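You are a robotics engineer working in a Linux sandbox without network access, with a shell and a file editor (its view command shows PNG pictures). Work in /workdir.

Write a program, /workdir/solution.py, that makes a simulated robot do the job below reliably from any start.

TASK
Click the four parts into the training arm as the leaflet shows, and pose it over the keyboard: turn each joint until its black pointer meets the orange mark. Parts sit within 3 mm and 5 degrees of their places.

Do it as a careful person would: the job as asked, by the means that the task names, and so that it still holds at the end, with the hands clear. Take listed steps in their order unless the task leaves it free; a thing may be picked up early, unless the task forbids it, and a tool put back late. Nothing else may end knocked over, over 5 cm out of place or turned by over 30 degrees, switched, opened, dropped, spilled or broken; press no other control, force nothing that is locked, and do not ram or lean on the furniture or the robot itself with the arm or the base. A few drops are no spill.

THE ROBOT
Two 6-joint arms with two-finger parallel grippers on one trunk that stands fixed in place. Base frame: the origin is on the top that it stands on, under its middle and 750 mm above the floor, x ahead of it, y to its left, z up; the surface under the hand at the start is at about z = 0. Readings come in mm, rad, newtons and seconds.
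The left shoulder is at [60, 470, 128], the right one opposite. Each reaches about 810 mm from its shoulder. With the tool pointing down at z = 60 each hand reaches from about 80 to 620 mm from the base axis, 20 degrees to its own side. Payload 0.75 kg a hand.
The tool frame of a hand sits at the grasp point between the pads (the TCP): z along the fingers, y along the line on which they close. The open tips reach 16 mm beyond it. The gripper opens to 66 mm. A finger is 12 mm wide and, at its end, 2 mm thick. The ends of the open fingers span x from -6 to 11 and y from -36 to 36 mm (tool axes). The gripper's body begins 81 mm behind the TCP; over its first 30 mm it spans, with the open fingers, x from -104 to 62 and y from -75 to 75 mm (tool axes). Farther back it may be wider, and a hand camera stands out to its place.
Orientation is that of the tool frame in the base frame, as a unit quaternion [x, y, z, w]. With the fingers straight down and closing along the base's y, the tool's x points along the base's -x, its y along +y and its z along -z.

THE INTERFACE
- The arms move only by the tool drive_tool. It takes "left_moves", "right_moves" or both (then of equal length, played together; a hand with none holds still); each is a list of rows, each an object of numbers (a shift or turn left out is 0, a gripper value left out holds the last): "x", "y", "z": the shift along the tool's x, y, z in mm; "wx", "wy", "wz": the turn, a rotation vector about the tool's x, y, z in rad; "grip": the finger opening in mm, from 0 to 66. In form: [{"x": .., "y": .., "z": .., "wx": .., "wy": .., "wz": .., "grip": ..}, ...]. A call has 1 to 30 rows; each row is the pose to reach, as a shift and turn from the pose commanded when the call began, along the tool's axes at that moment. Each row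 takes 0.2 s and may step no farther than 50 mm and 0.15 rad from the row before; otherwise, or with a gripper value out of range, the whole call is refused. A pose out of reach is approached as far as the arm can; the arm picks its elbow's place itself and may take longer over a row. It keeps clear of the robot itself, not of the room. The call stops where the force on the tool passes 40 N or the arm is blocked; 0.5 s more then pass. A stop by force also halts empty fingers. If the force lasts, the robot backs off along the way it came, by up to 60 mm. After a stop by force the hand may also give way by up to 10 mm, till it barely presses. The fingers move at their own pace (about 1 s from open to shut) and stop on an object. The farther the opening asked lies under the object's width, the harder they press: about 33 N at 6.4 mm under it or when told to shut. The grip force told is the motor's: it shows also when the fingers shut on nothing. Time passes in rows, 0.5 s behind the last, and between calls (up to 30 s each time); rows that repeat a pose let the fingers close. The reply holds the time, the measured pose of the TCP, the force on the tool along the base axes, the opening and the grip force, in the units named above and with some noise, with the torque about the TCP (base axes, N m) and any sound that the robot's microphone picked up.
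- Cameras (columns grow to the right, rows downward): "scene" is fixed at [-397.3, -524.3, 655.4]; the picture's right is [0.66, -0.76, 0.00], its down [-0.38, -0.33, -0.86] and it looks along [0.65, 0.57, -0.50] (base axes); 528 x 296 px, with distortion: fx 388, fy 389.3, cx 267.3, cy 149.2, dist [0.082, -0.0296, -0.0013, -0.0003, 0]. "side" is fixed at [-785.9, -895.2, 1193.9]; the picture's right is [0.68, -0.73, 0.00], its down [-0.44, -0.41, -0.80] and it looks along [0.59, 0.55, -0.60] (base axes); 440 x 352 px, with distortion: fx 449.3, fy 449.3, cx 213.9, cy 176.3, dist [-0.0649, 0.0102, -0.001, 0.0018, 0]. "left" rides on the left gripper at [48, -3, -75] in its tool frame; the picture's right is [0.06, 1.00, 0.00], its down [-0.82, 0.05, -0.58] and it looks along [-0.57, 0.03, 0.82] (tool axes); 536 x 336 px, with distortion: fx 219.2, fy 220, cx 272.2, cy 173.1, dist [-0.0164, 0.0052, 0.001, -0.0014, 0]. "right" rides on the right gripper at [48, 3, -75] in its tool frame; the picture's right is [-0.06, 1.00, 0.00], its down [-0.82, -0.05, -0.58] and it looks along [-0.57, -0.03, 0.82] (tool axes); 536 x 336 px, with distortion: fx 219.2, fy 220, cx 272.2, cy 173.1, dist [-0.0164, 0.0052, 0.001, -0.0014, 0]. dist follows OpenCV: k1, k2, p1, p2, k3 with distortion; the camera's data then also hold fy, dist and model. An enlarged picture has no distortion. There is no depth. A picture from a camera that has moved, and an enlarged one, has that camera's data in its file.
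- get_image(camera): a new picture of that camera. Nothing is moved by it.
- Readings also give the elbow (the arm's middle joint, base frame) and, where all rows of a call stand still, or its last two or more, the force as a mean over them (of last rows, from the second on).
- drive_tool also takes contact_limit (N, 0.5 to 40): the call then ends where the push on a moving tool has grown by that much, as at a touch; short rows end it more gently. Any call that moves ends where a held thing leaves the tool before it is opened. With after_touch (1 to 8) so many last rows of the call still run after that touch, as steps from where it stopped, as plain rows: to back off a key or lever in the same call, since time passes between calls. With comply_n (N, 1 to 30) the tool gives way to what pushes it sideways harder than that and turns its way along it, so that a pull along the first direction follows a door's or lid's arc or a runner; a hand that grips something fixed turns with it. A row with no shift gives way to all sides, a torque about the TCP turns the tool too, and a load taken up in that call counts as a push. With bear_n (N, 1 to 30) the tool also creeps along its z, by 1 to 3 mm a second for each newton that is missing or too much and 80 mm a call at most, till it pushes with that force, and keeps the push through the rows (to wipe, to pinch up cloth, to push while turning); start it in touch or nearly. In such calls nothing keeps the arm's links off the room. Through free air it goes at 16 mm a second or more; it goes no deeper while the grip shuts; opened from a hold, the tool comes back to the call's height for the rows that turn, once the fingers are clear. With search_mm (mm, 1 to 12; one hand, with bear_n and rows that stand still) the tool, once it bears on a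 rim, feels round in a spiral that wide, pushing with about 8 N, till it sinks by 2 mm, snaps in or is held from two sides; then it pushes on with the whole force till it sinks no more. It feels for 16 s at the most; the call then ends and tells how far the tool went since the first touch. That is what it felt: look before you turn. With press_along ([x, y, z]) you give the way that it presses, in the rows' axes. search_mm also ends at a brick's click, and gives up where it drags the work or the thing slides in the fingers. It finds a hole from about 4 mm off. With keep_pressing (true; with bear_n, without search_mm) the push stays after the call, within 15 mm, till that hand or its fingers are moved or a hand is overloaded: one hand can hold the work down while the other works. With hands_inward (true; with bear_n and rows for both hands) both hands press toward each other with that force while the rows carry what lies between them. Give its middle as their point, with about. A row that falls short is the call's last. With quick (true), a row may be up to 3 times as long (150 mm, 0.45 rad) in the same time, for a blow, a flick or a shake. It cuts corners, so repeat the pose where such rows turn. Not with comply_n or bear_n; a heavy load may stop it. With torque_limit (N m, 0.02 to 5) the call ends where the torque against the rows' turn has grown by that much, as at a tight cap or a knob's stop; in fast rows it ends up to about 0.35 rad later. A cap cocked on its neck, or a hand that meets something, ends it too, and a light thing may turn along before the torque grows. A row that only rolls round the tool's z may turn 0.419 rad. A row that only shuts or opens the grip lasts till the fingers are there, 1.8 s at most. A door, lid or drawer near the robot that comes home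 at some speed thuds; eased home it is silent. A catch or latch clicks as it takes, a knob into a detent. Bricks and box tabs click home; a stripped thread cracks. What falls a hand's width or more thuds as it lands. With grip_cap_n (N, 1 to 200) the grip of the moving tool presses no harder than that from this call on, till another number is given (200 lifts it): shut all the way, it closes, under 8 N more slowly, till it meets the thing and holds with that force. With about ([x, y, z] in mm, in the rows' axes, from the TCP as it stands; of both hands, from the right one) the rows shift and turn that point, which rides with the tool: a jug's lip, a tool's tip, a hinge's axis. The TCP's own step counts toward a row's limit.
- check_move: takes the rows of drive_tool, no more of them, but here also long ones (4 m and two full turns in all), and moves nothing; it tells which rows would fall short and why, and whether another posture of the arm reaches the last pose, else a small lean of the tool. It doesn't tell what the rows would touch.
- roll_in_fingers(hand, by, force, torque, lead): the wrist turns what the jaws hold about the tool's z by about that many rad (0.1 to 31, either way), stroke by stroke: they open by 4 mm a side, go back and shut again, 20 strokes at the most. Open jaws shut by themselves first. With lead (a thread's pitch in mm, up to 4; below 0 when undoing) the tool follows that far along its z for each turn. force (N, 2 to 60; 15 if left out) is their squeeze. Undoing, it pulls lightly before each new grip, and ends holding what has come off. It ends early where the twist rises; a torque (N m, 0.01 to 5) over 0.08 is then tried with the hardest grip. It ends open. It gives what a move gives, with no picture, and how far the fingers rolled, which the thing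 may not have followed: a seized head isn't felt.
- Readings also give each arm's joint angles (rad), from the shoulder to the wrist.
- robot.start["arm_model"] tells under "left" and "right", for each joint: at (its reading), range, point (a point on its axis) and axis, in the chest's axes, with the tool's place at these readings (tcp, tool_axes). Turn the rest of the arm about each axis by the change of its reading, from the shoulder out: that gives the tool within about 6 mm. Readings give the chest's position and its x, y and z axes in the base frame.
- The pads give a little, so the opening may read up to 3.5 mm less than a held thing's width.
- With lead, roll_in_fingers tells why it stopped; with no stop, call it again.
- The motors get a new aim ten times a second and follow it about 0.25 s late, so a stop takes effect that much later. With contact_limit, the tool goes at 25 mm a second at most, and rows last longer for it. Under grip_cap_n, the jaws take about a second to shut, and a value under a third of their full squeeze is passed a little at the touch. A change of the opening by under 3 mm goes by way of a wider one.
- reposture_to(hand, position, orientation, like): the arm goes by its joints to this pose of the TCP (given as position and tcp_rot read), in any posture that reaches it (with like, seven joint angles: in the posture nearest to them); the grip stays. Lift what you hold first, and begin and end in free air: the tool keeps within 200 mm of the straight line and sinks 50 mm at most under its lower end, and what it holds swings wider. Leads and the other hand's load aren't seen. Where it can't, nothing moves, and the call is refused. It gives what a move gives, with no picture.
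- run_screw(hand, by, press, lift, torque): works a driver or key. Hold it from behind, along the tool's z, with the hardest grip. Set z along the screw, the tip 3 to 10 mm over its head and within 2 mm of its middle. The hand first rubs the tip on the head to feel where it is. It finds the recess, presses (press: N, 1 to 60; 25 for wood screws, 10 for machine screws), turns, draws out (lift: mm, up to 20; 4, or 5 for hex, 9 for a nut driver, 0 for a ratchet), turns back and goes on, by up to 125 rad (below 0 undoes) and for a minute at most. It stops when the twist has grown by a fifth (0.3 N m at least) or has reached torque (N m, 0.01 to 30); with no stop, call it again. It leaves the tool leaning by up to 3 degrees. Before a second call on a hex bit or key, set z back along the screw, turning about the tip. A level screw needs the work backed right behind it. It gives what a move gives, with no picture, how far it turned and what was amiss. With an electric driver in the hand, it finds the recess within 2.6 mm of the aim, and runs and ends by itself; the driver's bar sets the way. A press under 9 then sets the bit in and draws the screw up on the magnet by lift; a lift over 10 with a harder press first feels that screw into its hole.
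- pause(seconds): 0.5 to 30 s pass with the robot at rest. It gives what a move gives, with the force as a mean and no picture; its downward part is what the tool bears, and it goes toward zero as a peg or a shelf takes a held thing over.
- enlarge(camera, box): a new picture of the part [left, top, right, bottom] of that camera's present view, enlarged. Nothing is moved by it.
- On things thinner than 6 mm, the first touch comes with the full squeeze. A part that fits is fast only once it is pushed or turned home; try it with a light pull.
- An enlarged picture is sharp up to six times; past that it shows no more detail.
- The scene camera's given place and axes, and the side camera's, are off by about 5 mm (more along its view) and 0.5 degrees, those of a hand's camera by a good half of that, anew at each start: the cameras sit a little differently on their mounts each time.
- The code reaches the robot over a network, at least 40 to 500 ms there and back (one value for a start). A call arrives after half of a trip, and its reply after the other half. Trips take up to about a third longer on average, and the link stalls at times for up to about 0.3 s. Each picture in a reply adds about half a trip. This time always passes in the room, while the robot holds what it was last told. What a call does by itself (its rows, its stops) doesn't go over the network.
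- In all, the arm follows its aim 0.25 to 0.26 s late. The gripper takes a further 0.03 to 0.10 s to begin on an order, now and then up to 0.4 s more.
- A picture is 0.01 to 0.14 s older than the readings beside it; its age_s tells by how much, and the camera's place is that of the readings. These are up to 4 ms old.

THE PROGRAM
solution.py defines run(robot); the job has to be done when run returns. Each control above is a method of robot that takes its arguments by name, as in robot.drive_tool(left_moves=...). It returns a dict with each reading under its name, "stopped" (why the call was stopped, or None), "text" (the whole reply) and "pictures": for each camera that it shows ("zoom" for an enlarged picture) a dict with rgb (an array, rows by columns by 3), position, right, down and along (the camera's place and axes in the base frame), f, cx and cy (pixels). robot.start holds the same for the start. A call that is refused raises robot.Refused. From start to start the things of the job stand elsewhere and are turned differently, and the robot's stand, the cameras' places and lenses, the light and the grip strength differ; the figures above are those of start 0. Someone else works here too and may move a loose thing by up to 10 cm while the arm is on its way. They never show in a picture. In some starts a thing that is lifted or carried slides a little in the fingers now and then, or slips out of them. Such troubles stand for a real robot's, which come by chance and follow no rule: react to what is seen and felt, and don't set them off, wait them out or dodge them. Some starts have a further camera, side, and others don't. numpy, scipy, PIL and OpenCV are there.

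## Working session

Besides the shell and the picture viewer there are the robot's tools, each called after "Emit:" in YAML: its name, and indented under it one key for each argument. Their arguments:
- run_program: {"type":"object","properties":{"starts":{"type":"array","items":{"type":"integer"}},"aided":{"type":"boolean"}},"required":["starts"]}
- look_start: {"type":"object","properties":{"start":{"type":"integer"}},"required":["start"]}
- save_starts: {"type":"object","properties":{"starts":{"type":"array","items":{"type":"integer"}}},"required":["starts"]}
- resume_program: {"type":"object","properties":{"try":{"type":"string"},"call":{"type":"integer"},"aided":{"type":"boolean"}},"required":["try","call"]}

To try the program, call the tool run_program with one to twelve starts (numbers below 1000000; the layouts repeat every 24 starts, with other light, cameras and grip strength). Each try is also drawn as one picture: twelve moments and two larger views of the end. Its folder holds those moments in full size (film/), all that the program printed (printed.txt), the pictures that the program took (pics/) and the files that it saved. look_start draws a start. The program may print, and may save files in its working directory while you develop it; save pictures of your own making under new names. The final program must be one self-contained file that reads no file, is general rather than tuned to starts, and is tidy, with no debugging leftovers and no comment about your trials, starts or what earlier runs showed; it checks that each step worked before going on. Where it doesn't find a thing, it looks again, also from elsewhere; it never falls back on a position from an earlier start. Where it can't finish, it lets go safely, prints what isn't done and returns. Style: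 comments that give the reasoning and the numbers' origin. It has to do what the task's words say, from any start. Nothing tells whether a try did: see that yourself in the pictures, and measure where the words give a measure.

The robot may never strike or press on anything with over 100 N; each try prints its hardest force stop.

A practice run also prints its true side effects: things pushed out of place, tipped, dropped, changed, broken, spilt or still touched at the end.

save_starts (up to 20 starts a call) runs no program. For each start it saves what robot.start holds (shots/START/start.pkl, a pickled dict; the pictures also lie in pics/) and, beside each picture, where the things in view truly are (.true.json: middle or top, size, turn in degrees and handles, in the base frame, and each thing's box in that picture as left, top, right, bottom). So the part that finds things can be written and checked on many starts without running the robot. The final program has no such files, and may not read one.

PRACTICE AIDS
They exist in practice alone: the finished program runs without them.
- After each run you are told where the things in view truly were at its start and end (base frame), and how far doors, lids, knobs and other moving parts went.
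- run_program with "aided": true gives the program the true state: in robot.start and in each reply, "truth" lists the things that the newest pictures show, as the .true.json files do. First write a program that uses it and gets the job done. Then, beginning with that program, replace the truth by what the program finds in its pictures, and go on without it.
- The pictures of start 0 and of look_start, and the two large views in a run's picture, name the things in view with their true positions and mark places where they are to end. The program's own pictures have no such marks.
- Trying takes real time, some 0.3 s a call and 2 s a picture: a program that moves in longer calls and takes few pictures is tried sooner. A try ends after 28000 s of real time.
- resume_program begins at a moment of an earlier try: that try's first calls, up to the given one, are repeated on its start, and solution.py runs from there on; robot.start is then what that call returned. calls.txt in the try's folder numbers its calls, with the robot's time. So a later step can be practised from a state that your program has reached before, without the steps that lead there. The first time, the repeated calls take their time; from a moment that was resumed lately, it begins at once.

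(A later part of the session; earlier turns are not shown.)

```bash
cd /workdir && cat src/90_run.py src/60_bench.py
```

```text
def run(robot):
    job = Job(robot)
    radio, battery, lamp, stylus = job.parts
    steps = [("finding the training arm and its marks", job.get_bearings)]
    steps += [("finding the " + part.name, job.find, part) for part in (stylus, lamp, radio, battery)]
    steps += [("clicking in the " + part.name, job.persist, job.click_in, part) for part in (radio, battery)]
    steps += [("getting the lamp out from under the training arm's place", job.persist, job.uncover, lamp)]
    steps += [("turning the " + name, job.turn_to_mark, joint) for joint, name in enumerate(JOINTS)]
    for part in (lamp, stylus):
        steps += [("clicking in the " + part.name, job.persist, job.click_in, part),
                  ("checking the pointers after that", lambda: (job.see_arm(), job.turn_to_mark(3)))]
    for k, (_, step, *arguments) in enumerate(steps):
        for last_go in (False, True):
            try:
                step(*arguments)
                break
            except (Stuck, robot.Refused) as trouble:
                job.free_hand()
                if last_go:
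                    return print("Not done: %s (%s)." % ("; ".join(step[0] for step in steps[k:]), trouble))
    print("Done.")


# ---------------------------------------------------------------------------------------------
# The bench: finding out where everything is, with the working hand's camera.
# ---------------------------------------------------------------------------------------------

# What a calibration solves for, and how far each may be off: the height (mm) and lean (rad) of the
# arm's root, five joints' offsets, the camera on its mount, the plate's x, y and heading (degrees).
CALIBRATION = np.r_[3, .006, .006, [.035] * 5, [3] * 3, [.004] * 3, 300, 300, 30]
# The share of a part's outline that has to show. Two or three close views show .55 or more of it,
# and the edges of other things pass for .4 at most. In a single view from above, the black battery
# mirrors the desk and shows as little as .4, and an outline that is 8 mm off finds under .3.
FOUND, LIKELY = .47, .36
ARM_NAMES = ("turret", "upper link", "fore link", "end piece")


def viewpoint(point, distance, azimuth, tilt, upside_down):
    """The tool's pose for seeing a point 14 degrees off the tool's z, clear of the fingertips."""
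    tool = pointing(point, azimuth + 180, 14 + tilt) if upside_down else pointing(point, azimuth, 14 - tilt)
    return tool @ shift(*-apply(shift(48, 0, -75) @ turn("y", -14), (0, 0, distance)))


class Bench:
    def __init__(self, robot):
        self.left, self.right = Hand(robot, "left"), Hand(robot, "right")
        self.hand, self.other = self.left, self.right
        self.parts = kit()
        self.plate = self.angles = self.marks = self.rack = None
        self.site = None        # the plate's pose at the start; the furniture stands round that
        self.end = None         # the end piece's pose, as last seen from close by
        self.overview = []

    def seat(self, part):
        return (self.end if part.on_end else self.plate) @ part.seat

    def placed(self):
        """The parts that aren't in the hand, each with its pose."""
        return [(part, self.seat(part) if part.seated else part.pose) for part in self.parts
                if part is not self.hand.part and (part.seated or not part.lost)]

    def things(self):
        """Shapes and pose of all that has been seen, by name."""
        things = {part.name: (part.shapes, pose) for part, pose in self.placed()}
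        things.update(zip(ARM_NAMES, zip(LINKS, link_frames(self.plate, self.angles)[:3] + (self.end,))))
        things["plate"] = PLATE_BODY, self.plate
        if self.rack is not None:
            things["rack"] = RACK, self.rack
        return things

    def solids(self, but=None, clutter=False):
        """What the arm keeps clear of. The clutter is a layer over the desk as high as a loose part
        may stand, for one can be moved at any time. At first it covers the folded training arm, and
        as long as the stylus isn't found, that in its tube."""
        solids = self.other.bulk()
        if self.angles is None:
            solids += furniture_solids(shift(170, 160)) + furniture_solids(shift(170, 260))
        else:
            solids += furniture_solids(self.site) + training_arm_solids(self.plate, self.angles)
            for name, (shapes, pose) in self.things().items():
                if name not in ARM_NAMES + ("plate", but):
                    solids += solids_of(name, shapes, pose)
        if clutter:
            height = 270 if self.angles is None else 110 if self.parts[-1].lost else 55
            solids.append(Solid("clutter", np.eye(4), (30, -200, 0), (430, 380, height)))
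        return solids

    def go(self, goal, grip=None):
        if not self.hand.go(goal, self.solids(clutter=True), grip):
            raise Stuck("there is no free way for the hand")

    def change_to(self, hand):
        """Work on with this hand; the one that has worked so far waits at its own side."""
        if hand is not self.hand:
            self.go(pointing((170, 400 if self.hand is self.left else -400, 300), 0))
            self.hand, self.other = self.other, self.hand

    def look(self, point, distance, zoom, tilt, unlike=(), azimuths=range(0, 360, 15)):
        """A picture of a point, at about this tilt from straight down, with nothing in the way and
        from another side than the pictures `unlike`."""
        hand, solids = self.hand, self.solids(clutter=True)
        options = list(product(distance * np.array([1, 1.25, 1.6, 2.1]), azimuths, tilt + np.array([0, -10, 10, -20, -35]), (0, 1)))
        poses = np.array([viewpoint(point, *option) for option in options])
        far, _, tilts, _ = np.array(options).T
        eyes = (poses @ hand.mount)[:, :3, 3]
        cost = far / distance * 6 + np.abs(tilts - tilt) / 8
        cost += norm((inverse(poses, hand.shoulder) - hand.joints) * JOINT_REACH, axis=1) / 500
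        for picture in unlike:
            before = picture.camera[:3, 3] - point
            cost += 8 * ramp((eyes - point) @ before / far / norm(before), .5, 1) ** 2
        round_it = point + lathe((12, 0))[::9]
        rays = round_it + np.linspace(.05, .9, 30)[:, None, None, None] * (eyes[:, None] - round_it)
        blocked = [(solid.distance(rays) < 0).any(axis=0) for solid in solids[:-1] if solid.distance(point) > 0
                   and solid.name != "desk"]
        cost += 12 * np.any(blocked, axis=0).mean(axis=1)
        able = hand.room(poses, solids, 66) > 22
        for rank, k in enumerate(np.flatnonzero(able)[np.argsort(cost[able])]):
            if rank in (0, 1, 2, 4, 8, 16, 32, 64) and hand.go(poses[k], solids, 66):   # the next best is much the same
                return hand.picture(point, zoom)
        raise Stuck("the camera can't get a view")

    def refine(self, pictures, name, shapes, pose, pivot, spread, reaches=(16, 8, 4, 2, 2)):
        """A thing's pose fitted to the pictures, and the share of its outline that was found.
        `spread` is how far it may be off, in mm and degrees about the frame `pivot`."""
        others = [(unsought(others), at) for other, (others, at) in self.things().items() if other != name]

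        def moved(x):
            return pivot @ screw(x) @ inv(pivot) @ pose

        x, share = fit(lambda x: [(picture, picture.facing([(shapes, moved(x))] + others)) for picture in pictures],
                       np.zeros(6), np.r_[spread[:3], np.radians(spread[3:])], reaches)
        return moved(x), share

    # ----- the robot's own errors, and the training arm -----

    def adopt(self, x):
        """Take over the numbers of a calibration, and the training arm's angles if they follow."""
        hand = self.hand
        hand.shoulder = hand.told_shoulder @ screw([0, 0, x[0], x[1], x[2], 0])
        hand.offsets, hand.mount = np.r_[0, x[3:8]], hand.told_mount @ screw(x[8:14])
        plate = shift(*x[14:16]) @ turn("z", x[16])
        if hand is self.left:
            self.plate = self.site = plate
        else:       # the left hand's measures stand, so the right arm's root is moved to agree with them
            hand.shoulder = self.plate @ inv(plate) @ hand.shoulder
        if len(x) > 17:
            self.set_angles(x[17:])

    def set_angles(self, angles):
        self.angles, self.end = np.array(angles, float), link_frames(self.plate, angles)[3]

    @contextmanager
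    def supposing(self, angles):
        """For a while, take the training arm to have these angles."""
        known = self.angles, self.end
        self.set_angles(angles)
        try:
            yield
        finally:
            self.angles, self.end = known

    def calibrate(self, pictures, x):
        """The hand's readings are off by up to 25 mm, nearly all of it from steady offsets of the
        joints. The plate and the hand's own fingers, seen from many sides, give these."""
        pictures = [copy(picture) for picture in pictures]
        for picture in pictures:
            picture.riders = [(finger_shapes(picture.opening, "black"), np.eye(4))]

        def scene(x):
            self.adopt(x)
            things = [(PLATE, self.plate)] + (list(self.things().values()) if len(x) > 17 else [])
            return [(picture, picture.facing(things)) for picture in pictures]

        x, share = fit(scene, x, np.r_[CALIBRATION, [5] * 4][:len(x)], (16, 8, 4, 2, 2), np.r_[np.zeros(14), x[14:]])
        self.adopt(x)
        return x, share

    def find_plate(self):
        """From high above the training arm: pictures of its white plate, and a first calibration."""
        corners = PLATE[0].points
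        guess = shift(200, 200) if self.plate is None else self.plate
        pictures, sightings, aim = [], [], apply(guess, (0, 0, PLATE_TOP))
        free = np.eye(17)[np.r_[:8, 14:17]]     # the sightings are too rough to tell about the camera's mount

        def misses(x):
            self.adopt(x @ free)
            return np.concatenate([(picture.project(apply(inv(picture.camera) @ self.plate, corners)) - pixels).ravel() / 3
                                   for picture, pixels in sightings] + [x[:8] / CALIBRATION[:8]])

        for _ in range(12):
            pictures.append(self.look(aim, 420, 1.3, 30, pictures[-4:]))
            cells, white, count = desk_map(pictures[-1:], [], PLATE_TOP, lambda rgb: likeness(rgb, "white"))
            white = ramp(white / np.percentile(white[count > 0], 99), .3, .55)
            plate, merit = find_slab(cells, (white - .4) * count * (cells[..., 1] > -50), (75, 75), range(-30, 31, 3))
            # The white links hide part of the plate; under .3 of merit they have misled the search.
            if merit > .3 and (not sightings or norm(apply(plate, (0, 0, PLATE_TOP)) - aim) < 90):
                aim = apply(plate, (0, 0, PLATE_TOP))
                sightings.append((pictures[-1], pictures[-1].project(apply(inv(pictures[-1].camera) @ plate, corners))))
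            if len(sightings) >= 2 and len(pictures) >= 4:
                x = least_squares(misses, np.r_[np.zeros(8), aim[:2], 0], x_scale=free @ CALIBRATION, loss="soft_l1").x
                x, share = self.calibrate(pictures, x @ free)
                if share > .65:         # .8 when it is right; a fit that has caught on wrong edges gives .5
                    self.hand.spare, self.hand.gains = 0., self.white_balance(pictures)
                    return pictures, x
                self.adopt(np.r_[np.zeros(14), guess[:2, 3], heading(guess)])
        raise Stuck("the training arm's plate isn't to be seen")

    def white_balance(self, pictures):
        """The gains that give the plate the slightly warm white for which `likeness` is made."""
        spots = apply(self.plate, list(product(range(-70, 71, 5), range(-70, 71, 5), [PLATE_TOP])))
        rgb = np.hstack([picture.sample(picture.project(apply(inv(picture.camera), [spots]))) for picture in pictures])[0]
        rgb = rgb[likeness(rgb, "white") > .4]
        white = np.median(rgb[rgb.max(axis=1) <= max(252, np.percentile(rgb.max(axis=1), 10))], axis=0)    # not burnt out
        return self.hand.gains * [1.03, 1, .94] * white[1] / white

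    def rough_angles(self, pictures):
        """To 7.5 degrees, the angles at which balls round the purple bodies take in the most purple
        pixels for their size: first without the end piece, then with it for the best 300."""
        balls = [(0, (0, 0, 34), 36), (1, (0, 0, 0), 28), (2, (0, 0, 0), 28), (3, (0, 0, 0), 28),
                 (3, (54, 0, 0), 19), (3, (84, 0, 0), 19)]

        def ranked(options, balls):
            links = np.array([link_frames(self.plate, angles) for angles in options])
            merit = np.zeros(len(options))
            for picture in pictures:
                pixels = 5 * np.argwhere(likeness(picture.rgb[::5, ::5], "purple") > .5)[:, ::-1]
                rays = np.c_[(pixels - picture.centre) / picture.f, np.ones(len(pixels))]
                rays /= norm(rays, axis=1, keepdims=True)
                taken = False
                for link, point, radius in balls:
                    at = apply(inv(picture.camera), links[:, link, :3] @ np.r_[point, 1])
                    squared = np.sum(at ** 2, axis=1)
                    taken = taken | (squared[:, None] - (at @ rays.T) ** 2 < radius ** 2)
                    merit -= .2 * np.pi * (radius * picture.f / 5) ** 2 / squared / (len(rays) + 30)
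                merit += taken.sum(axis=1) / (len(rays) + 30)
            return [options[k] for k in np.argsort(-merit)]

        steps = [np.arange(low, high + 1, 7.5) for low, high in SCALES]
        options = ranked(list(product(*steps[:3], [0])), balls[:4])[:300]
        return ranked([angles[:3] + (wrist,) for angles in options for wrist in steps[3]], balls)[0]

    def fit_angles(self, pictures, angles):
        """The training arm's angles from a guess; True if the pictures bear them out."""
        def scene(angles):
            self.set_angles(angles)
            things = [(shapes if name in ARM_NAMES[1:] else unsought(shapes), pose)
                      for name, (shapes, pose) in self.things().items()]
            return [(picture, picture.facing(things)) for picture in pictures]

        before = self.angles, self.end
        angles, share = fit(scene, angles, [4] * 4, (24, 16, 8, 4, 2, 2))
        self.set_angles(angles)
        if share < .45:         # the dials hide a third of the purple outline; a wrong pose finds under .4
            self.angles, self.end = before
        return share >= .45

    def read_mark(self, joint, pictures):
        """The angle at which a joint's pointer would lie on the middle of the orange mark, or None.
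        The pointer is on the link's back end; a drum has a dial on each face."""
        degrees = np.arange(SCALES[joint][0] - 12, SCALES[joint][1] + 12.1)
        links = [link_frames(self.plate, np.where(np.arange(4) == joint, d, self.angles))[joint] for d in degrees]
        pointer = list(product((-18, -20.5), (-16.2, 16.2), [0]) if joint else product((-41, -43.5), [0], [PLATE_TOP + .2]))
        points = np.array([apply(link, pointer) for link in links])
        orange = shown = 0
        for picture in pictures:
            eye = apply(inv(links[0]), picture.camera[:3, 3])
            square_on = (eye[1 if joint else 2] / norm(eye)) ** 4
            like, shows = picture.colour_at(points, "orange", self.things().values())
            orange, shown = orange + square_on * like.sum(axis=1), shown + square_on * shows.sum(axis=1)
        orange /= np.maximum(shown, .3)
        orange = np.maximum(orange - .3, 0) * (np.abs(degrees - degrees[orange.argmax()]) < 20)
        if np.count_nonzero(orange) < 9:
            return None
        mark = orange @ degrees / orange.sum()
        return 15. * round(mark / 15) if abs(mark - 15 * round(mark / 15)) < 3.5 else mark       # on a tick

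    def dial_view(self, joint, unlike):
        """A close picture of a joint's dial."""
        link = link_frames(self.plate, self.angles)[joint]
        if joint == 0:
            return self.look(apply(link, (-25, 0, PLATE_TOP)), 260, 2, 40, unlike)
        sides = [self.angles[0] + side + off for side in (-90, 90) for off in range(-45, 46, 15)]
        return self.look(link[:3, 3], 210, 2.2, 55, unlike, sides)

    def get_bearings(self):
        """Calibrate, get the right arm out of the way, and read the training arm's angles and marks."""
        self.left.line(shift(z=max(320 - self.left.pose[2, 3], 0)) @ self.left.pose, grip=66)
        pictures, x = self.find_plate()
        most = len(pictures) + 4
        while not self.fit_angles(pictures, self.rough_angles(pictures)):
            if len(pictures) == most:
                raise Stuck("the training arm's pose can't be made out")
            pictures.append(self.look(apply(self.plate, (0, 0, 100)), 380, 1.3, 40, pictures))
            x, _ = self.calibrate(pictures, x)
        x, _ = self.calibrate(pictures, np.r_[x, self.angles])
        if self.right.pose[1, 3] > -300:
            self.hand, self.other = self.right, self.left
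            self.change_to(self.left)
        close = []
        for tilt in (25, 45, 30, 50):
            close.append(self.look(apply(self.plate, (-10, 0, PLATE_TOP)), 290, 2, tilt, close))
        x, _ = self.calibrate(pictures + close, x)
        for attempt in range(3):
            close += [self.dial_view(joint, close[-1:]) for joint in range(4)]
            x, share = self.calibrate(pictures + close, x)
            self.marks = [self.read_mark(joint, close) for joint in range(4)]
            if share > .7 and None not in self.marks:
                self.marks = np.array(self.marks)
                return
        raise Stuck("the training arm's pose or its marks can't be made out")

    def calibrate_right(self, part):
        """The right hand only fetches a part that the left can't reach. It is calibrated by what
        the left has measured: the plate, the rack and that part."""
        pictures, x = self.find_plate()
        for point in list(apply(self.rack, [(-60, 0, 17), (40, 0, 17)])) + [apply(part.pose, part.middle)] * 3:
            pictures.append(self.look(point, 260, 1.5, 35, pictures[-2:]))
            with self.supposing(self.angles):
                x, _ = self.calibrate(pictures, np.r_[x[:17], self.angles])

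    def see_plate(self):
        """The plate stands only by its weight: after a mishap, see whether it has been dragged."""
        pictures = []
        for tilt in (25, 45):
            pictures.append(self.look(apply(self.plate, (-10, 0, PLATE_TOP)), 290, 2, tilt, pictures))
        plate, share = self.refine(pictures, "plate", PLATE, self.plate, self.plate, (8, 8, .01, .01, .01, 4),
                                   (32, 24, 16, 8, 4, 2, 2))
        if share > .55 and np.any(np.greater(apart(plate, self.plate), (1.5, .7))):    # more than two views err by
            self.plate = plate
            self.set_angles(self.angles)

    def see_arm(self):
        """Measure the training arm's angles anew; search for them if they aren't near the last ones."""
        pictures, middle = [], apply(link_frames(self.plate, self.angles)[2], (100, 0, 0))
        for attempt in range(3):
            for tilt in (50, 40):
                pictures.append(self.look(middle, 270, 1.6, tilt, pictures))
            if self.fit_angles(pictures, self.angles) or self.fit_angles(pictures, self.rough_angles(pictures)):
                return
        raise Stuck("the training arm's pose can't be made out")

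    # ----- the rack and the loose parts -----

    def hiders(self, but=None):
        return [([Shape(block(-solid.half - 2, solid.half + 2))], solid.pose) for solid in self.solids(but)
                if solid.name not in ("desk", "rack", "plate")]

    def survey(self):
        """Pictures of all the free desk round the plate, and from them the rack's pose."""
        earlier, self.overview = self.overview, []
        for k, (x, y) in enumerate(((150, 90), (150, -100), (130, -260), (-50, -270), (-70, -130), (-40, 110))):
            self.overview.append(self.look(apply(self.plate, (x, y, 0)), 380, 1.5, 25, self.overview[-1:] + earlier[k:k + 1]))
        cells, grey, count = desk_map(self.overview, self.hiders(), 17, lambda rgb: likeness(rgb, "plain"))
        rack, _ = find_slab(cells, (grey - .5) * (count > 0), (125, 35), range(-90, 90, 3))
        tube = [(100, 0, z) for z in range(45, 80, 5)]
        rack = max((rack, rack @ turn("z", 180)), key=lambda pose: sum(
            picture.colour_at(apply(pose, tube), "plain")[0].sum() +
            3 * picture.colour_at(apply(pose @ shift(z=25), tube), "yellow")[0].sum() for picture in self.overview))
        rack, share = self.refine(self.overview, "rack", RACK, rack, rack, (4, 4, .1, .1, .1, 3), (8, 4, 2))
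        if share > .5:
            self.rack = rack

    def likely_places(self, part):
        """Spots of the survey that stand out from their surroundings as the part would, best first."""
        places, hiders = [], self.hiders(part.name)
        for height in {round(apply(rest, part.middle)[2] / 15) * 15 + 5 for rest in part.rests}:
            cells, signs, count = desk_map(self.overview, hiders, height, part.signs)
            seen = np.float32(count > 0)
            near, round_it = (cv2.GaussianBlur(signs * seen, (0, 0), mm / CELL) /
                              (cv2.GaussianBlur(seen, (0, 0), mm / CELL) + .15) for mm in (8, 25))
            merit = (near - round_it) * np.minimum(count, 2) / 2
            peaks = (merit == cv2.dilate(merit, np.ones((15, 15)))) & (merit > .03)
            places += zip(merit[peaks], cells[peaks])
        places = [place for _, place in sorted(places, key=lambda pair: -pair[0])]
        return [place for k, place in enumerate(places) if all(norm((place - p)[:2]) > 30 for p in places[:k])][:4]

    def fit_part(self, part, pictures, pose, spread, pivot=None):
        """Like refine; an outline doesn't count unless the part's bright colour is where it belongs.
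        Close views agree only to a mm, which is several pixels, so each may be that far off."""
        pivot = shift(*apply(pose, part.middle)) if pivot is None else pivot
        pose, share = self.refine(pictures, part.name, part.shapes, pose, pivot, spread)
        share = max(share, np.mean([self.refine([picture], part.name, part.shapes, pose, pivot, [.2] * 3 + [.01] * 3, (4, 2))[1]
                                    for picture in pictures]))
        bright = [shape.points.mean(axis=0) + (x, 0, 0) for shape in part.shapes if shape.colour == part.colour
                  for x in (-5, 0, 5)]
        seen = max(picture.colour_at(apply(pose, bright), part.colour)[0].max() for picture in pictures)
        return pose, share if seen > .4 else share / 2

    def identify(self, part, place):
        """Look for the part at a place from close by; True if it is there."""
        pictures = []
        for tilt in (35, 50):
            pictures.append(self.look(place, 180, 2.6, tilt, pictures))
        # It may stand on the desk, in a pocket of the rack or on it, in a socket of the plate or on it.
        shifts = np.array(list(product(np.arange(-30, 31, 1.5), np.arange(-30, 31, 1.5), (0, 7, 14, 17, 26))))
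        under = shifts + place * [1, 1, 0] - [0, 0, 1]
        bases = [solid for solid in self.solids() if solid.name in ("desk", "rack", "plate")]
        shifts = shifts[np.any([solid.distance(under) < 0 for solid in bases], axis=0)]

        def fitted(lie, tilt, doubt=0.):
            poses = [shift(*place[:2]) @ turn("z", yaw) @ lie for yaw in range(0, 360, 12)]
            resting = match(pictures, part.shapes, poses, part.middle, shifts)
            pose, share = self.fit_part(part, pictures, resting, (4, 4, 2, tilt, tilt, 8))
            # Seen from one side, a box fits in two lies; the wrong one has to float or sink for that.
            afloat = abs(apply(pose, part.middle)[2] - apply(resting, part.middle)[2])
            return share - doubt - .04 * max(afloat - 1.5 - 20 * doubt, 0), pose, share - doubt, tilt

        fits = [fitted(rest, 1 if rest[2, 2] > .9 else 4) for rest in part.rests]
        if .2 < max(found[0] for found in fits) < .6:       # after a fall it may lean on an edge
            fits += [fitted(part.resting(turn(axis, lean)), 10, .15) for axis in "xy" for lean in (22, 45, 68, 115, 140)]
        _, pose, share, tilt = max(fits, key=lambda found: found[0])
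        if share < LIKELY:
            return False
        # A low view shows the foot, whose turn counts for the lamp; three starts cover a quarter turn.
        pictures.append(self.look(apply(pose, part.middle), 150, 3.5, 60, pictures))
        pose, share = best_fit(self.fit_part(part, pictures, pose @ turn("z", spin), (2, 2, 2, tilt, tilt, 10))
                               for spin in (0, 30, -30))
        if part.name == "stylus" and pose[2, 2] < .5:       # it is round: count it as lying the way it is set down
            pose = pose @ turn("z", np.degrees(np.arctan2(-pose[2, 1], -pose[2, 0])))
        if share > FOUND:
            part.pose, part.lost = pose, False
        return share > FOUND

    def find(self, part):
        """Look for a lost part where it last was, or under that; then survey anew and follow the hints."""
        if part.pose is not None:
            place, standing = apply(part.pose, part.middle), apply(part.rests[0], part.middle)
            if self.identify(part, np.r_[place[:2], min(place[2], standing[2] + PLATE_TOP)]):
                return
        for attempt in range(3):
            if attempt or part.pose is not None or not self.overview:
                self.survey()
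            if self.rack is not None and any(self.identify(part, place) for place in self.likely_places(part)):
                return
        raise Stuck("the %s isn't to be found" % part.name)
```

```bash
cd /workdir && cat src/10_geom.py src/20_arm.py src/30_things.py src/35_parts.py
```

```text
"""Clicks the four parts into the training arm and poses it over the keyboard.

The order is the leaflet's: radio receiver and battery pack into the plate; turret, shoulder, elbow
and wrist to their marks; then signal lamp and stylus into the end piece.

The left hand does the work and its camera the seeing. Its readings are off by up to 25 mm and a
socket leaves 0.5 mm a side, so it is first calibrated on the training arm's plate. Things are then
found by laying the outlines of simple models on the edges in its pictures. A part counts as in once
it has been heard to snap and is seen in its seat, a joint once its angle is seen to be the mark's.
Whatever has slipped, fallen or been moved is looked for anew, and the step is taken up from there.
"""

from contextlib import contextmanager, suppress
from copy import copy
from itertools import product

import cv2
import numpy as np
from scipy.optimize import least_squares
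from scipy.spatial import ConvexHull
from scipy.spatial.transform import Rotation

inv, norm = np.linalg.inv, np.linalg.norm


class Stuck(Exception):
    """A step that can't be done or can't be confirmed."""


# ---------------------------------------------------------------------------------------------
# Geometry. Poses are 4 x 4 matrices, lengths are mm.
# ---------------------------------------------------------------------------------------------

def frame(axes=np.eye(3), origin=(0, 0, 0)):
    T = np.eye(4)
    T[:3, :3], T[:3, 3] = axes, origin
    return T


def shift(x=0., y=0., z=0.):
    return frame(origin=(x, y, z))


def turn(axis, degrees):
    c, s = np.cos(np.radians(degrees)), np.sin(np.radians(degrees))
    i, j = {"x": (1, 2), "y": (2, 0), "z": (0, 1)}[axis]
    T = np.eye(4)
    T[i, i], T[i, j], T[j, i], T[j, j] = c, -s, s, c
    return T


def screw(six):
    """The pose for a shift and a rotation vector (rad)."""
    return frame(cv2.Rodrigues(np.array(six[3:], float))[0], six[:3])


def unscrew(T):
    return np.r_[T[:3, 3], Rotation.from_matrix(T[:3, :3]).as_rotvec()]


def apply(T, points):
    return np.asarray(points, float) @ T[:3, :3].T + T[:3, 3]


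def between(A, B, share):
    return A @ screw(unscrew(inv(A) @ B) * share)


def apart(A, B):
    """How far two poses are from each other: mm and degrees."""
    d = unscrew(inv(A) @ B)
    return norm(d[:3]), np.degrees(norm(d[3:]))


def heading(T):
    return np.degrees(np.arctan2(T[1, 0], T[0, 0]))


def pointing(point, yaw, lean=0.):
    """A tool pose, fingers down. The camera is on the side that `yaw` points away from; a positive
    lean swings it over the fingertips (at 30 degrees it looks straight down on them)."""
    return shift(*point) @ turn("z", yaw) @ turn("y", 180 + lean)


# ---------------------------------------------------------------------------------------------
# The robot's arms: kinematics, and their bulk as a set of balls.
# Joint order: heading of the arm, shoulder, elbow, forearm roll, wrist bend, tool roll.
# ---------------------------------------------------------------------------------------------

UPPER_ARM, FOREARM, WRIST_TO_TCP = 305.9, 300., 200.    # from robot.start["arm_model"]
CRANK = np.arctan2(60, 300)                             # the upper arm is bent forward by 60 mm
# The joints' ranges, less room for the error of the readings. The wrist stays bent, away from
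# its singular pose, and the elbow stays short of straight.
JOINT_LOW = np.array([-2.9, -1.7, .42, -2.9, .3, -2.93])
JOINT_HIGH = np.array([2.9, 1.15, 2.9, 2.9, 2.1, 2.93])
TIP = np.array([2.5, 0, 16])                            # between the fingertips, in tool axes
FLANGE = np.array([[0, 0, 1.], [0, 1, 0], [-1, 0, 0]])  # tool axes in the last link's axes


def forward(joints, shoulder):
    """Tool poses, elbows and wrists for rows of joint angles; `shoulder` is the pose of the arm's root."""
    q = np.atleast_2d(joints)
    out = np.c_[np.cos(q[:, 0]), np.sin(q[:, 0]), np.zeros(len(q))]
    lean = (q[:, 1] + CRANK)[:, None]
    elbow = UPPER_ARM * (np.sin(lean) * out + np.cos(lean) * [0, 0, 1])
    fore = Rotation.from_euler("ZY", np.c_[q[:, 0], q[:, 1] + q[:, 2] - np.pi / 2]).as_matrix()
    wrist = elbow + FOREARM * fore[:, :, 0]
    T = np.tile(np.eye(4), (len(q), 1, 1))
    T[:, :3, :3] = fore @ Rotation.from_euler("XYX", q[:, 3:]).as_matrix() @ FLANGE
    T[:, :3, 3] = wrist + WRIST_TO_TCP * T[:, :3, 2]
    return shoulder @ T, apply(shoulder, elbow), apply(shoulder, wrist)


def inverse(poses, shoulder):
    """Joint angles, elbow up, for tool poses. Out of reach, the arm comes out straight."""
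    T = inv(shoulder) @ np.reshape(poses, (-1, 4, 4))
    d = T[:, :3, 3] - WRIST_TO_TCP * T[:, :3, 2]
    head, flat = np.arctan2(d[:, 1], d[:, 0]), np.hypot(d[:, 0], d[:, 1])
    far = np.clip(norm(d, axis=1), 20, UPPER_ARM + FOREARM)
    spread = (UPPER_ARM ** 2 + far ** 2 - FOREARM ** 2) / (2 * UPPER_ARM * far)
    lean = np.arctan2(flat, d[:, 2]) - np.arccos(np.clip(spread, -1, 1))
    dip = np.arctan2(UPPER_ARM * np.cos(lean) - d[:, 2], flat - UPPER_ARM * np.sin(lean))
    fore = Rotation.from_euler("ZY", np.c_[head, dip]).as_matrix()
    G = fore.transpose(0, 2, 1) @ T[:, :3, :3] @ FLANGE.T
    return np.c_[head, lean - CRANK, dip - lean + CRANK + np.pi / 2,
                 np.arctan2(G[:, 1, 0], -G[:, 2, 0]), np.arccos(np.clip(G[:, 0, 0], -1, 1)),
                 np.arctan2(G[:, 0, 1], G[:, 0, 2])]


def in_range(joints):
    return np.all((joints > JOINT_LOW) & (joints < JOINT_HIGH), axis=-1)


def gripper_balls(opening):
    """Rows of x, y, z, radius in tool axes. A finger is a V that widens by 0.3 mm a side and
    thickens by 0.47 mm for each mm from its tip. The other balls are 4 mm fatter than the part."""
    balls = []
    for side in (-1, 1):
        for back in (3, 9, 17, 27, 40, 56, 74):
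            r = min(1.5 + .235 * back, 15)
            for edge in (-1, 1):
                balls.append((2.5 + edge * max(5 + .3 * back - r, 3), side * (opening / 2 + r - .5), 16 - back, r))
        balls += [(x, side * y, -97, 25) for x in (-7, 7) for y in (20, 42, 62)]    # the rail
    balls += [(40, 0, -90, 15), (57, 0, -86, 18),                                   # the camera
              (-48, 0, -135, 22), (-86, 0, -131, 33),                               # its bracket
              (-5, 0, -135, 34), (0, 0, -168, 34), (0, 0, -200, 36)]                # the motors
    return np.array(balls, float)


class Solid:
    """A box, or with `drum` a cylinder along its y, that the arms keep clear of."""

    def __init__(self, name, pose, low, high, drum=False):
        low, high = np.array(low, float), np.array(high, float)
        self.name, self.drum, self.half = name, drum, (high - low) / 2
        self.pose = pose @ shift(*(low + high) / 2)
        self.back = inv(self.pose)

    def distance(self, points):
        """How far outside these points are; below 0 inside."""
        local = np.abs(self.back[:3, :3] @ np.reshape(points, (-1, 3)).T + self.back[:3, 3:])
        if self.drum:
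            local[0], local[2] = np.hypot(local[0], local[2]), 0
        over = local - self.half[:, None]
        return (norm(np.maximum(over, 0), axis=0) + np.minimum(over.max(axis=0), 0)).reshape(np.shape(points)[:-1])


def clearance(joints, shoulder, tool_balls, solids):
    """For each row of joint angles, the gap between the arm and the nearest solid."""
    T, elbow, wrist = forward(joints, shoulder)
    tool = tool_balls[:, :3] @ T[:, :3, :3].transpose(0, 2, 1) + T[:, None, :3, 3]
    links = [a[:, None] + np.arange(first, 7)[:, None] / 7 * (b - a)[:, None]     # the upper arm's outer part, the forearm
             for a, b, first in ((shoulder[None, :3, 3], elbow, 4), (elbow, wrist, 0))]
    points = np.concatenate([tool] + links, axis=1)
    radii = np.r_[tool_balls[:, 3], [34] * 3, 40, [34] * 6]
    # Right over the shoulder the wrist has no clear heading, and the robot may choose another one.
    off_axis = norm((wrist - shoulder[:3, 3])[:, :2], axis=1) - 75
    return np.min([off_axis] + [(solid.distance(points) - radii).min(axis=1) for solid in solids], axis=0)


JOINT_REACH = np.array([450, 450, 400, 200, 220, 110.])     # mm of the hand's way for one rad


def joint_line(a, b, step):
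    count = int(norm((b - a) * JOINT_REACH) / step) + 1
    return a + np.linspace(0, 1, count + 1)[1:, None] * (b - a)


def find_way(start, goal, gap_of, rng):
    """Corners of a free way in joint space, by two growing trees. It keeps 25 mm from everything,
    or less if it must; near its ends it keeps what those have."""
    ends = np.array([start, goal])
    end_gaps = gap_of(ends) - 2

    def free(a, b, margin):
        q = joint_line(a, b, 12)
        way = norm((q[:, None] - ends) * JOINT_REACH, axis=2)
        return np.all(gap_of(q) >= np.minimum(margin, (end_gaps + .08 * way).min(axis=1)))

    def tightened(corners, margin):
        """Drawn taut like a string: a load is then carried low, and for a short time."""
        for share, k in product((.5, .5, .25, .25, .12), range(1, len(corners) - 1)):
            before, corner, after = corners[k - 1:k + 2]
            for towards in ((before + after) / 2, before, after):
                nearer = corner + share * (towards - corner)
                if free(before, nearer, margin) and free(nearer, after, margin):
                    corners[k] = nearer
                    break
        return corners

    for margin in (25, 15, 8):
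        if free(start, goal, margin):
            return [start, goal]
        trees = [[[start]], [[goal]]]
        for tries in range(500):
            grow, other = trees[tries % 2], trees[1 - tries % 2]
            aim = start + rng.random() * (goal - start) + rng.normal(size=6) * [.3, .4, .4, .3, .4, .6]
            aim = np.clip(aim, JOINT_LOW, JOINT_HIGH)
            stem = min(grow, key=lambda way: norm((way[-1] - aim) * JOINT_REACH))
            aim = stem[-1] + (aim - stem[-1]) * min(1, 160 / norm((aim - stem[-1]) * JOINT_REACH))
            if not free(stem[-1], aim, margin):
                continue
            grow.append(stem + [aim])
            meet = min(other, key=lambda way: norm((way[-1] - aim) * JOINT_REACH))
            if free(aim, meet[-1], margin):
                way = (grow[-1] + meet[::-1])[::-1 if tries % 2 else 1]
                corners = [way[0]]
                while len(way) > 1:
                    skip = next(k for k in range(len(way) - 1, 0, -1) if k == 1 or free(way[0], way[k], margin))
                    way = way[skip:]
                    corners.append(way[0])
                return tightened(corners, margin)
    return None


# ---------------------------------------------------------------------------------------------
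# The kit, measured in enlarged pictures. The plate's frame lies on the desk under the plate's
# middle, with x toward the keyboard; a part's frame lies under its foot.
# ---------------------------------------------------------------------------------------------

PLATE_TOP = 26.
TURRET_AT = 22.                         # the turret's axis, ahead of the plate's middle
SHOULDER_HEIGHT, UPPER_LINK, FORE_LINK = 100., 130., 120.
END_TOP, SOCKET_AT, HOLE_AT = 10.5, 54., 82.     # on the end piece, from the wrist's axis
JOINTS = ("turret", "shoulder", "elbow", "wrist")
SCALES = ((-45, 135), (-30, 75), (-75, 45), (-75, 75))      # degrees; the dials have a tick every 15


def patch(x, y, half_x, half_y, z):
    return block((x - half_x, y - half_y, z), (x + half_x, y + half_y, z))[::2]


def finger_shapes(opening, colour=None):
    """The outline of the last 36 mm is sought; the rest only hides things."""
    def section(side, back):
        inner, outer = side * (opening / 2 + .3), side * (opening / 2 + 1.3 + .45 * back)
        return [(x, y, 16 - back) for x, y in ((-2.6 - .16 * back, inner), (7.6 + .31 * back, inner),
                                               (-2.6 - .2 * back, outer), (7.6 + .2 * back, outer))]
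    return [Shape(section(side, a) + section(side, b), tint)
            for side in (-1, 1) for a, b, tint in ((0, 36, colour), (30, 85, None))]


def link_shapes(x, half):
    """A fork, a beam and the drum of the next joint."""
    drum = apply(shift(x) @ turn("x", 90), lathe((23.3, -16.2), (23.9, -15.6), (23.9, 15.6), (23.3, 16.2)))
    return FORK + [Shape(block((38, -half, -half), (x - 20, half, half))), Shape(drum, "purple")]


FORK = [Shape(block((-9, y - 1.5, -9), (30, y + 1.5, 9))) for y in (-19.5, 19.5)] + \
       [Shape(block((29, -20.5, -12), (37, 20.5, 12)))]
PLATE = [Shape(patch(0, 0, 74.15, 74.15, PLATE_TOP), "white"),
         Shape(patch(-50, 36, 14.45, 25.45, PLATE_TOP), "white", hole=True),
         Shape(patch(-50, -42, 8.45, 15.45, PLATE_TOP), "white", hole=True)]
PLATE_BODY = [Shape(block((-74, -74, 0), (74, 74, PLATE_TOP)))]
END_PIECE = FORK + [Shape([p + (x, y, 0) for x in (42.5, 93) for y in (-11, 11)
                           for p in lathe((3, -END_TOP), (3, END_TOP))[::3]], "purple"),
                    Shape(patch(SOCKET_AT, 0, 6.45, 6.45, END_TOP), "bright", hole=True),
                    Shape(apply(shift(HOLE_AT), lathe((4.45, END_TOP))), "bright", hole=True)]
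LINKS = [[Shape(lathe((32.9, 26.6), (32.9, 40.6), (31.9, 41.6)), "purple"), Shape(block((-14, -14, 42), (14, 14, 80))),
          Shape(apply(shift(z=SHOULDER_HEIGHT), link_shapes(0, 1)[-1].points), "purple")],
         link_shapes(UPPER_LINK, 14), link_shapes(FORE_LINK, 12), END_PIECE]


def link_frames(plate, angles):
    """Frames of turret, upper link, fore link and end piece: y along the joint, x along the link."""
    turret = plate @ shift(TURRET_AT) @ turn("z", angles[0])
    upper = turret @ shift(z=SHOULDER_HEIGHT) @ turn("y", angles[1] - 90)
    fore = upper @ shift(UPPER_LINK) @ turn("y", angles[2] + 90)
    return turret, upper, fore, fore @ shift(FORE_LINK) @ turn("y", angles[3])


def training_arm_solids(plate, angles):
    turret, upper, fore, end = link_frames(plate, angles)
    solids = [Solid("plate", plate, (-75, -75, 0), (75, 75, PLATE_TOP)),
              Solid("turret", turret @ turn("x", 90), (-33, 26, -33), (33, 42, 33), drum=True),
              Solid("turret", turret, (-15, -15, 40), (15, 15, 80))]
    for name, link, length, half in (("upper link", upper, 110, 14), ("fore link", fore, 100, 12),
                                     ("end piece", end, 97, 12)):
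        solids += [Solid(name, link, (-24, -22, -24), (24, 22, 24), drum=True),
                   Solid(name, link, (0, -22, -half - 1), (40, 22, half + 1)),
                   Solid(name, link, (40, -half - 1, -half), (length, half + 1, half))]
    return solids


def furniture_solids(plate):
    """Room left for what else is on this bench, from the plate, and for the robot's own mast."""
    base = np.eye(4)
    return [Solid("desk", base, (-900, -1500, -100), (1500, 1500, 0)),
            Solid("keyboard", plate, (256, -240, 0), (440, 240, 34)),
            Solid("cables", plate, (215, -365, 0), (440, -295, 40)),
            Solid("monitor", plate, (400, -260, 0), (600, 260, 520)),
            Solid("computer", plate, (195, -490, 0), (600, -360, 350)),
            Solid("mouse", plate @ shift(125, -265) @ turn("z", -8), (-58, -32, 0), (58, 32, 39)),
            Solid("leaflet", plate @ shift(95, -495, 115) @ turn("y", -54), (-145, -185, -8), (145, 185, 22)),
            Solid("leaflet", plate, (95, -680, 0), (185, -313, 115)),
            Solid("fans", plate, (110, 300, 0), (300, 450, 90)),
            Solid("mast", base @ turn("x", 90), (-55, 0, -55), (55, 110, 55), drum=True),
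            Solid("mast", base @ turn("y", -14), (-28, -50, 100), (28, 50, 700))]


RACK = [Shape(block((-124.6, -34.5, 0), (124.6, 34.5, 17)), "plain"),
        Shape(apply(shift(100), lathe((8, 17), (8, 80))))]      # the tube that the stylus stands in


def solids_of(name, shapes, pose):
    return [Solid(name, pose, shape.points.min(axis=0), shape.points.max(axis=0))
            for shape in shapes if shape.planes is not None]


class Part:
    """colour: the bright one that tells it from other things. middle: the height of what is looked at.
    rests: the ways it may lie. holds: where the fingertips go (a height on its axis, how far they
    reach past that, the frame whose y they close along, the width there).
    seat: its place on the plate or, if `on_end`, on the end piece. depth: how far it goes
    in. turns: the turns that leave it the same."""

    def __init__(self, name, shapes, colour, middle, rests, holds, on_end, seat, depth, turns, most_lean):
        self.name, self.shapes, self.colour, self.middle = name, shapes, colour, np.array([0, 0, middle])
        self.on_end, self.seat, self.depth, self.most_lean = on_end, seat, depth, most_lean
        self.turns = [turn("z", degrees) for degrees in turns]
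        self.skin = np.vstack([shape.points for shape in shapes])
        self.top = np.array([0, 0, self.skin[:, 2].max()])
        self.rests = [self.resting(rest) for rest in rests]
        grasps = [(shift(z=z) @ across @ turn("y", lean) @ turn("z", flip) @ shift(-TIP[0], 0, past - TIP[2]), width)
                  for z, past, across, width in holds for lean in range(0, 360, 5) for flip in (0, 180)]
        self.grasps, self.widths = map(np.array, zip(*grasps))
        self.points = np.vstack([list(product(*map(np.linspace, shape.points.min(axis=0), shape.points.max(axis=0),
                                                   (2, 2, 4)))) for shape in shapes if shape.planes is not None])
        self.pose = None        # where it was last seen lying
        self.lost = True        # it has to be looked for, near that pose first
        self.seated = self.clicked = False
        self.doubts = np.zeros(len(self.grasps))    # what a grasp costs extra, as when one like it has failed

    def resting(self, turned):
        """Its pose when it is turned like this and lies on the desk with its middle over the origin."""
        pose = turned @ shift(*-self.middle)
        return shift(z=-apply(pose, self.skin)[:, 2].min()) @ pose

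    def signs(self, rgb):
        """What gives it away from afar. The battery is mostly black, like much else here, and its
        stripe is two pixels wide, so that counts many times over."""
        if self.shapes[-1].planes is None:
            return 6 * likeness(rgb, "yellowish") + .3 * ramp(likeness(rgb, "black"), .15, .45)
        return likeness(rgb, self.colour)


def kit():
    """The four parts in the leaflet's order. Every socket leaves 0.5 mm a side."""
    upright, along_x, along_z = np.eye(4), turn("z", 90), turn("x", 90)
    all_round = [turn("z", degrees) for degrees in range(0, 180, 15)]
    radio = Part("radio receiver",
                 [Shape(block((-15, -7.9, 0), (15, 7.9, 34.5), 1.5), "green"),
                  Shape(lathe((2.7, 34.5), (1.9, 50)), "black")], "green", 18,
                 [upright, turn("x", 90), turn("y", 90)],
                 [(25, 6, along_x, 30), (18, 3, along_x, 30), (25, 5, upright, 16)],
                 False, shift(-50, -42, PLATE_TOP - 12) @ turn("z", 90), 12, (0, 180), 42)
    battery = Part("battery pack",
                   [Shape(block((-24.8, -13.7, 0), (24.8, 13.7, 36.3), 1.6), "black")] +
                   [Shape(block((-24, y, 27.6), (24, y, 35))[:4], "yellow") for y in (-13.8, 13.8)], "yellow", 18,
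                   [upright, turn("x", 90), turn("y", 90), turn("x", 180)],
                   [(25, 6, along_x, 50), (18, 5, along_x, 50), (18, 5, upright, 28), (18, 5, along_z, 36)],
                   False, shift(-50, 36, PLATE_TOP - 12) @ turn("z", 90), 12, (0, 180), 42)
    lamp = Part("signal lamp",
                [Shape(block((-5.9, -5.9, 0), (5.9, 5.9, 10), .6), "black"), Shape(lathe((9.8, 10), (9.8, 18.4)), "black"),
                 Shape(lathe((8.9, 18.4), (8.9, 26.5), (8.5, 29.2), (5, 31)), "red")], "red", 18,
                [upright, turn("y", 90), turn("x", 180)], [(15.5, 3.5, across, 19.5) for across in all_round],
                True, shift(SOCKET_AT, 0, END_TOP - 10), 10, range(0, 360, 90), 16)
    stylus = Part("stylus",
                  [Shape(lathe((1.6, 0), (3.9, 9), (3.9, 60.7)), "any"),
                   Shape(lathe((7.54, 60.7), (7.54, 84.6), (7, 85.8)), "yellow")], "yellow", 73,
                  [shift(z=0), turn("y", 86)], [(z, 3.5, across, 15) for z in (69, 77) for across in all_round],
                  True, shift(HOLE_AT, 0, END_TOP - 61.5), 61.5, range(0, 360, 30), 65)
    stylus.rests[0] = shift(z=20)       # it stands only in the rack's tube
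    # The upper hold leaves less of the knob to slide on. It is for a stylus that lies flat, as the
    # hand can then lean by 45 degrees both at the desk and at the socket.
    stylus.doubts[len(stylus.doubts) // 2:] = 3
    return radio, battery, lamp, stylus
```

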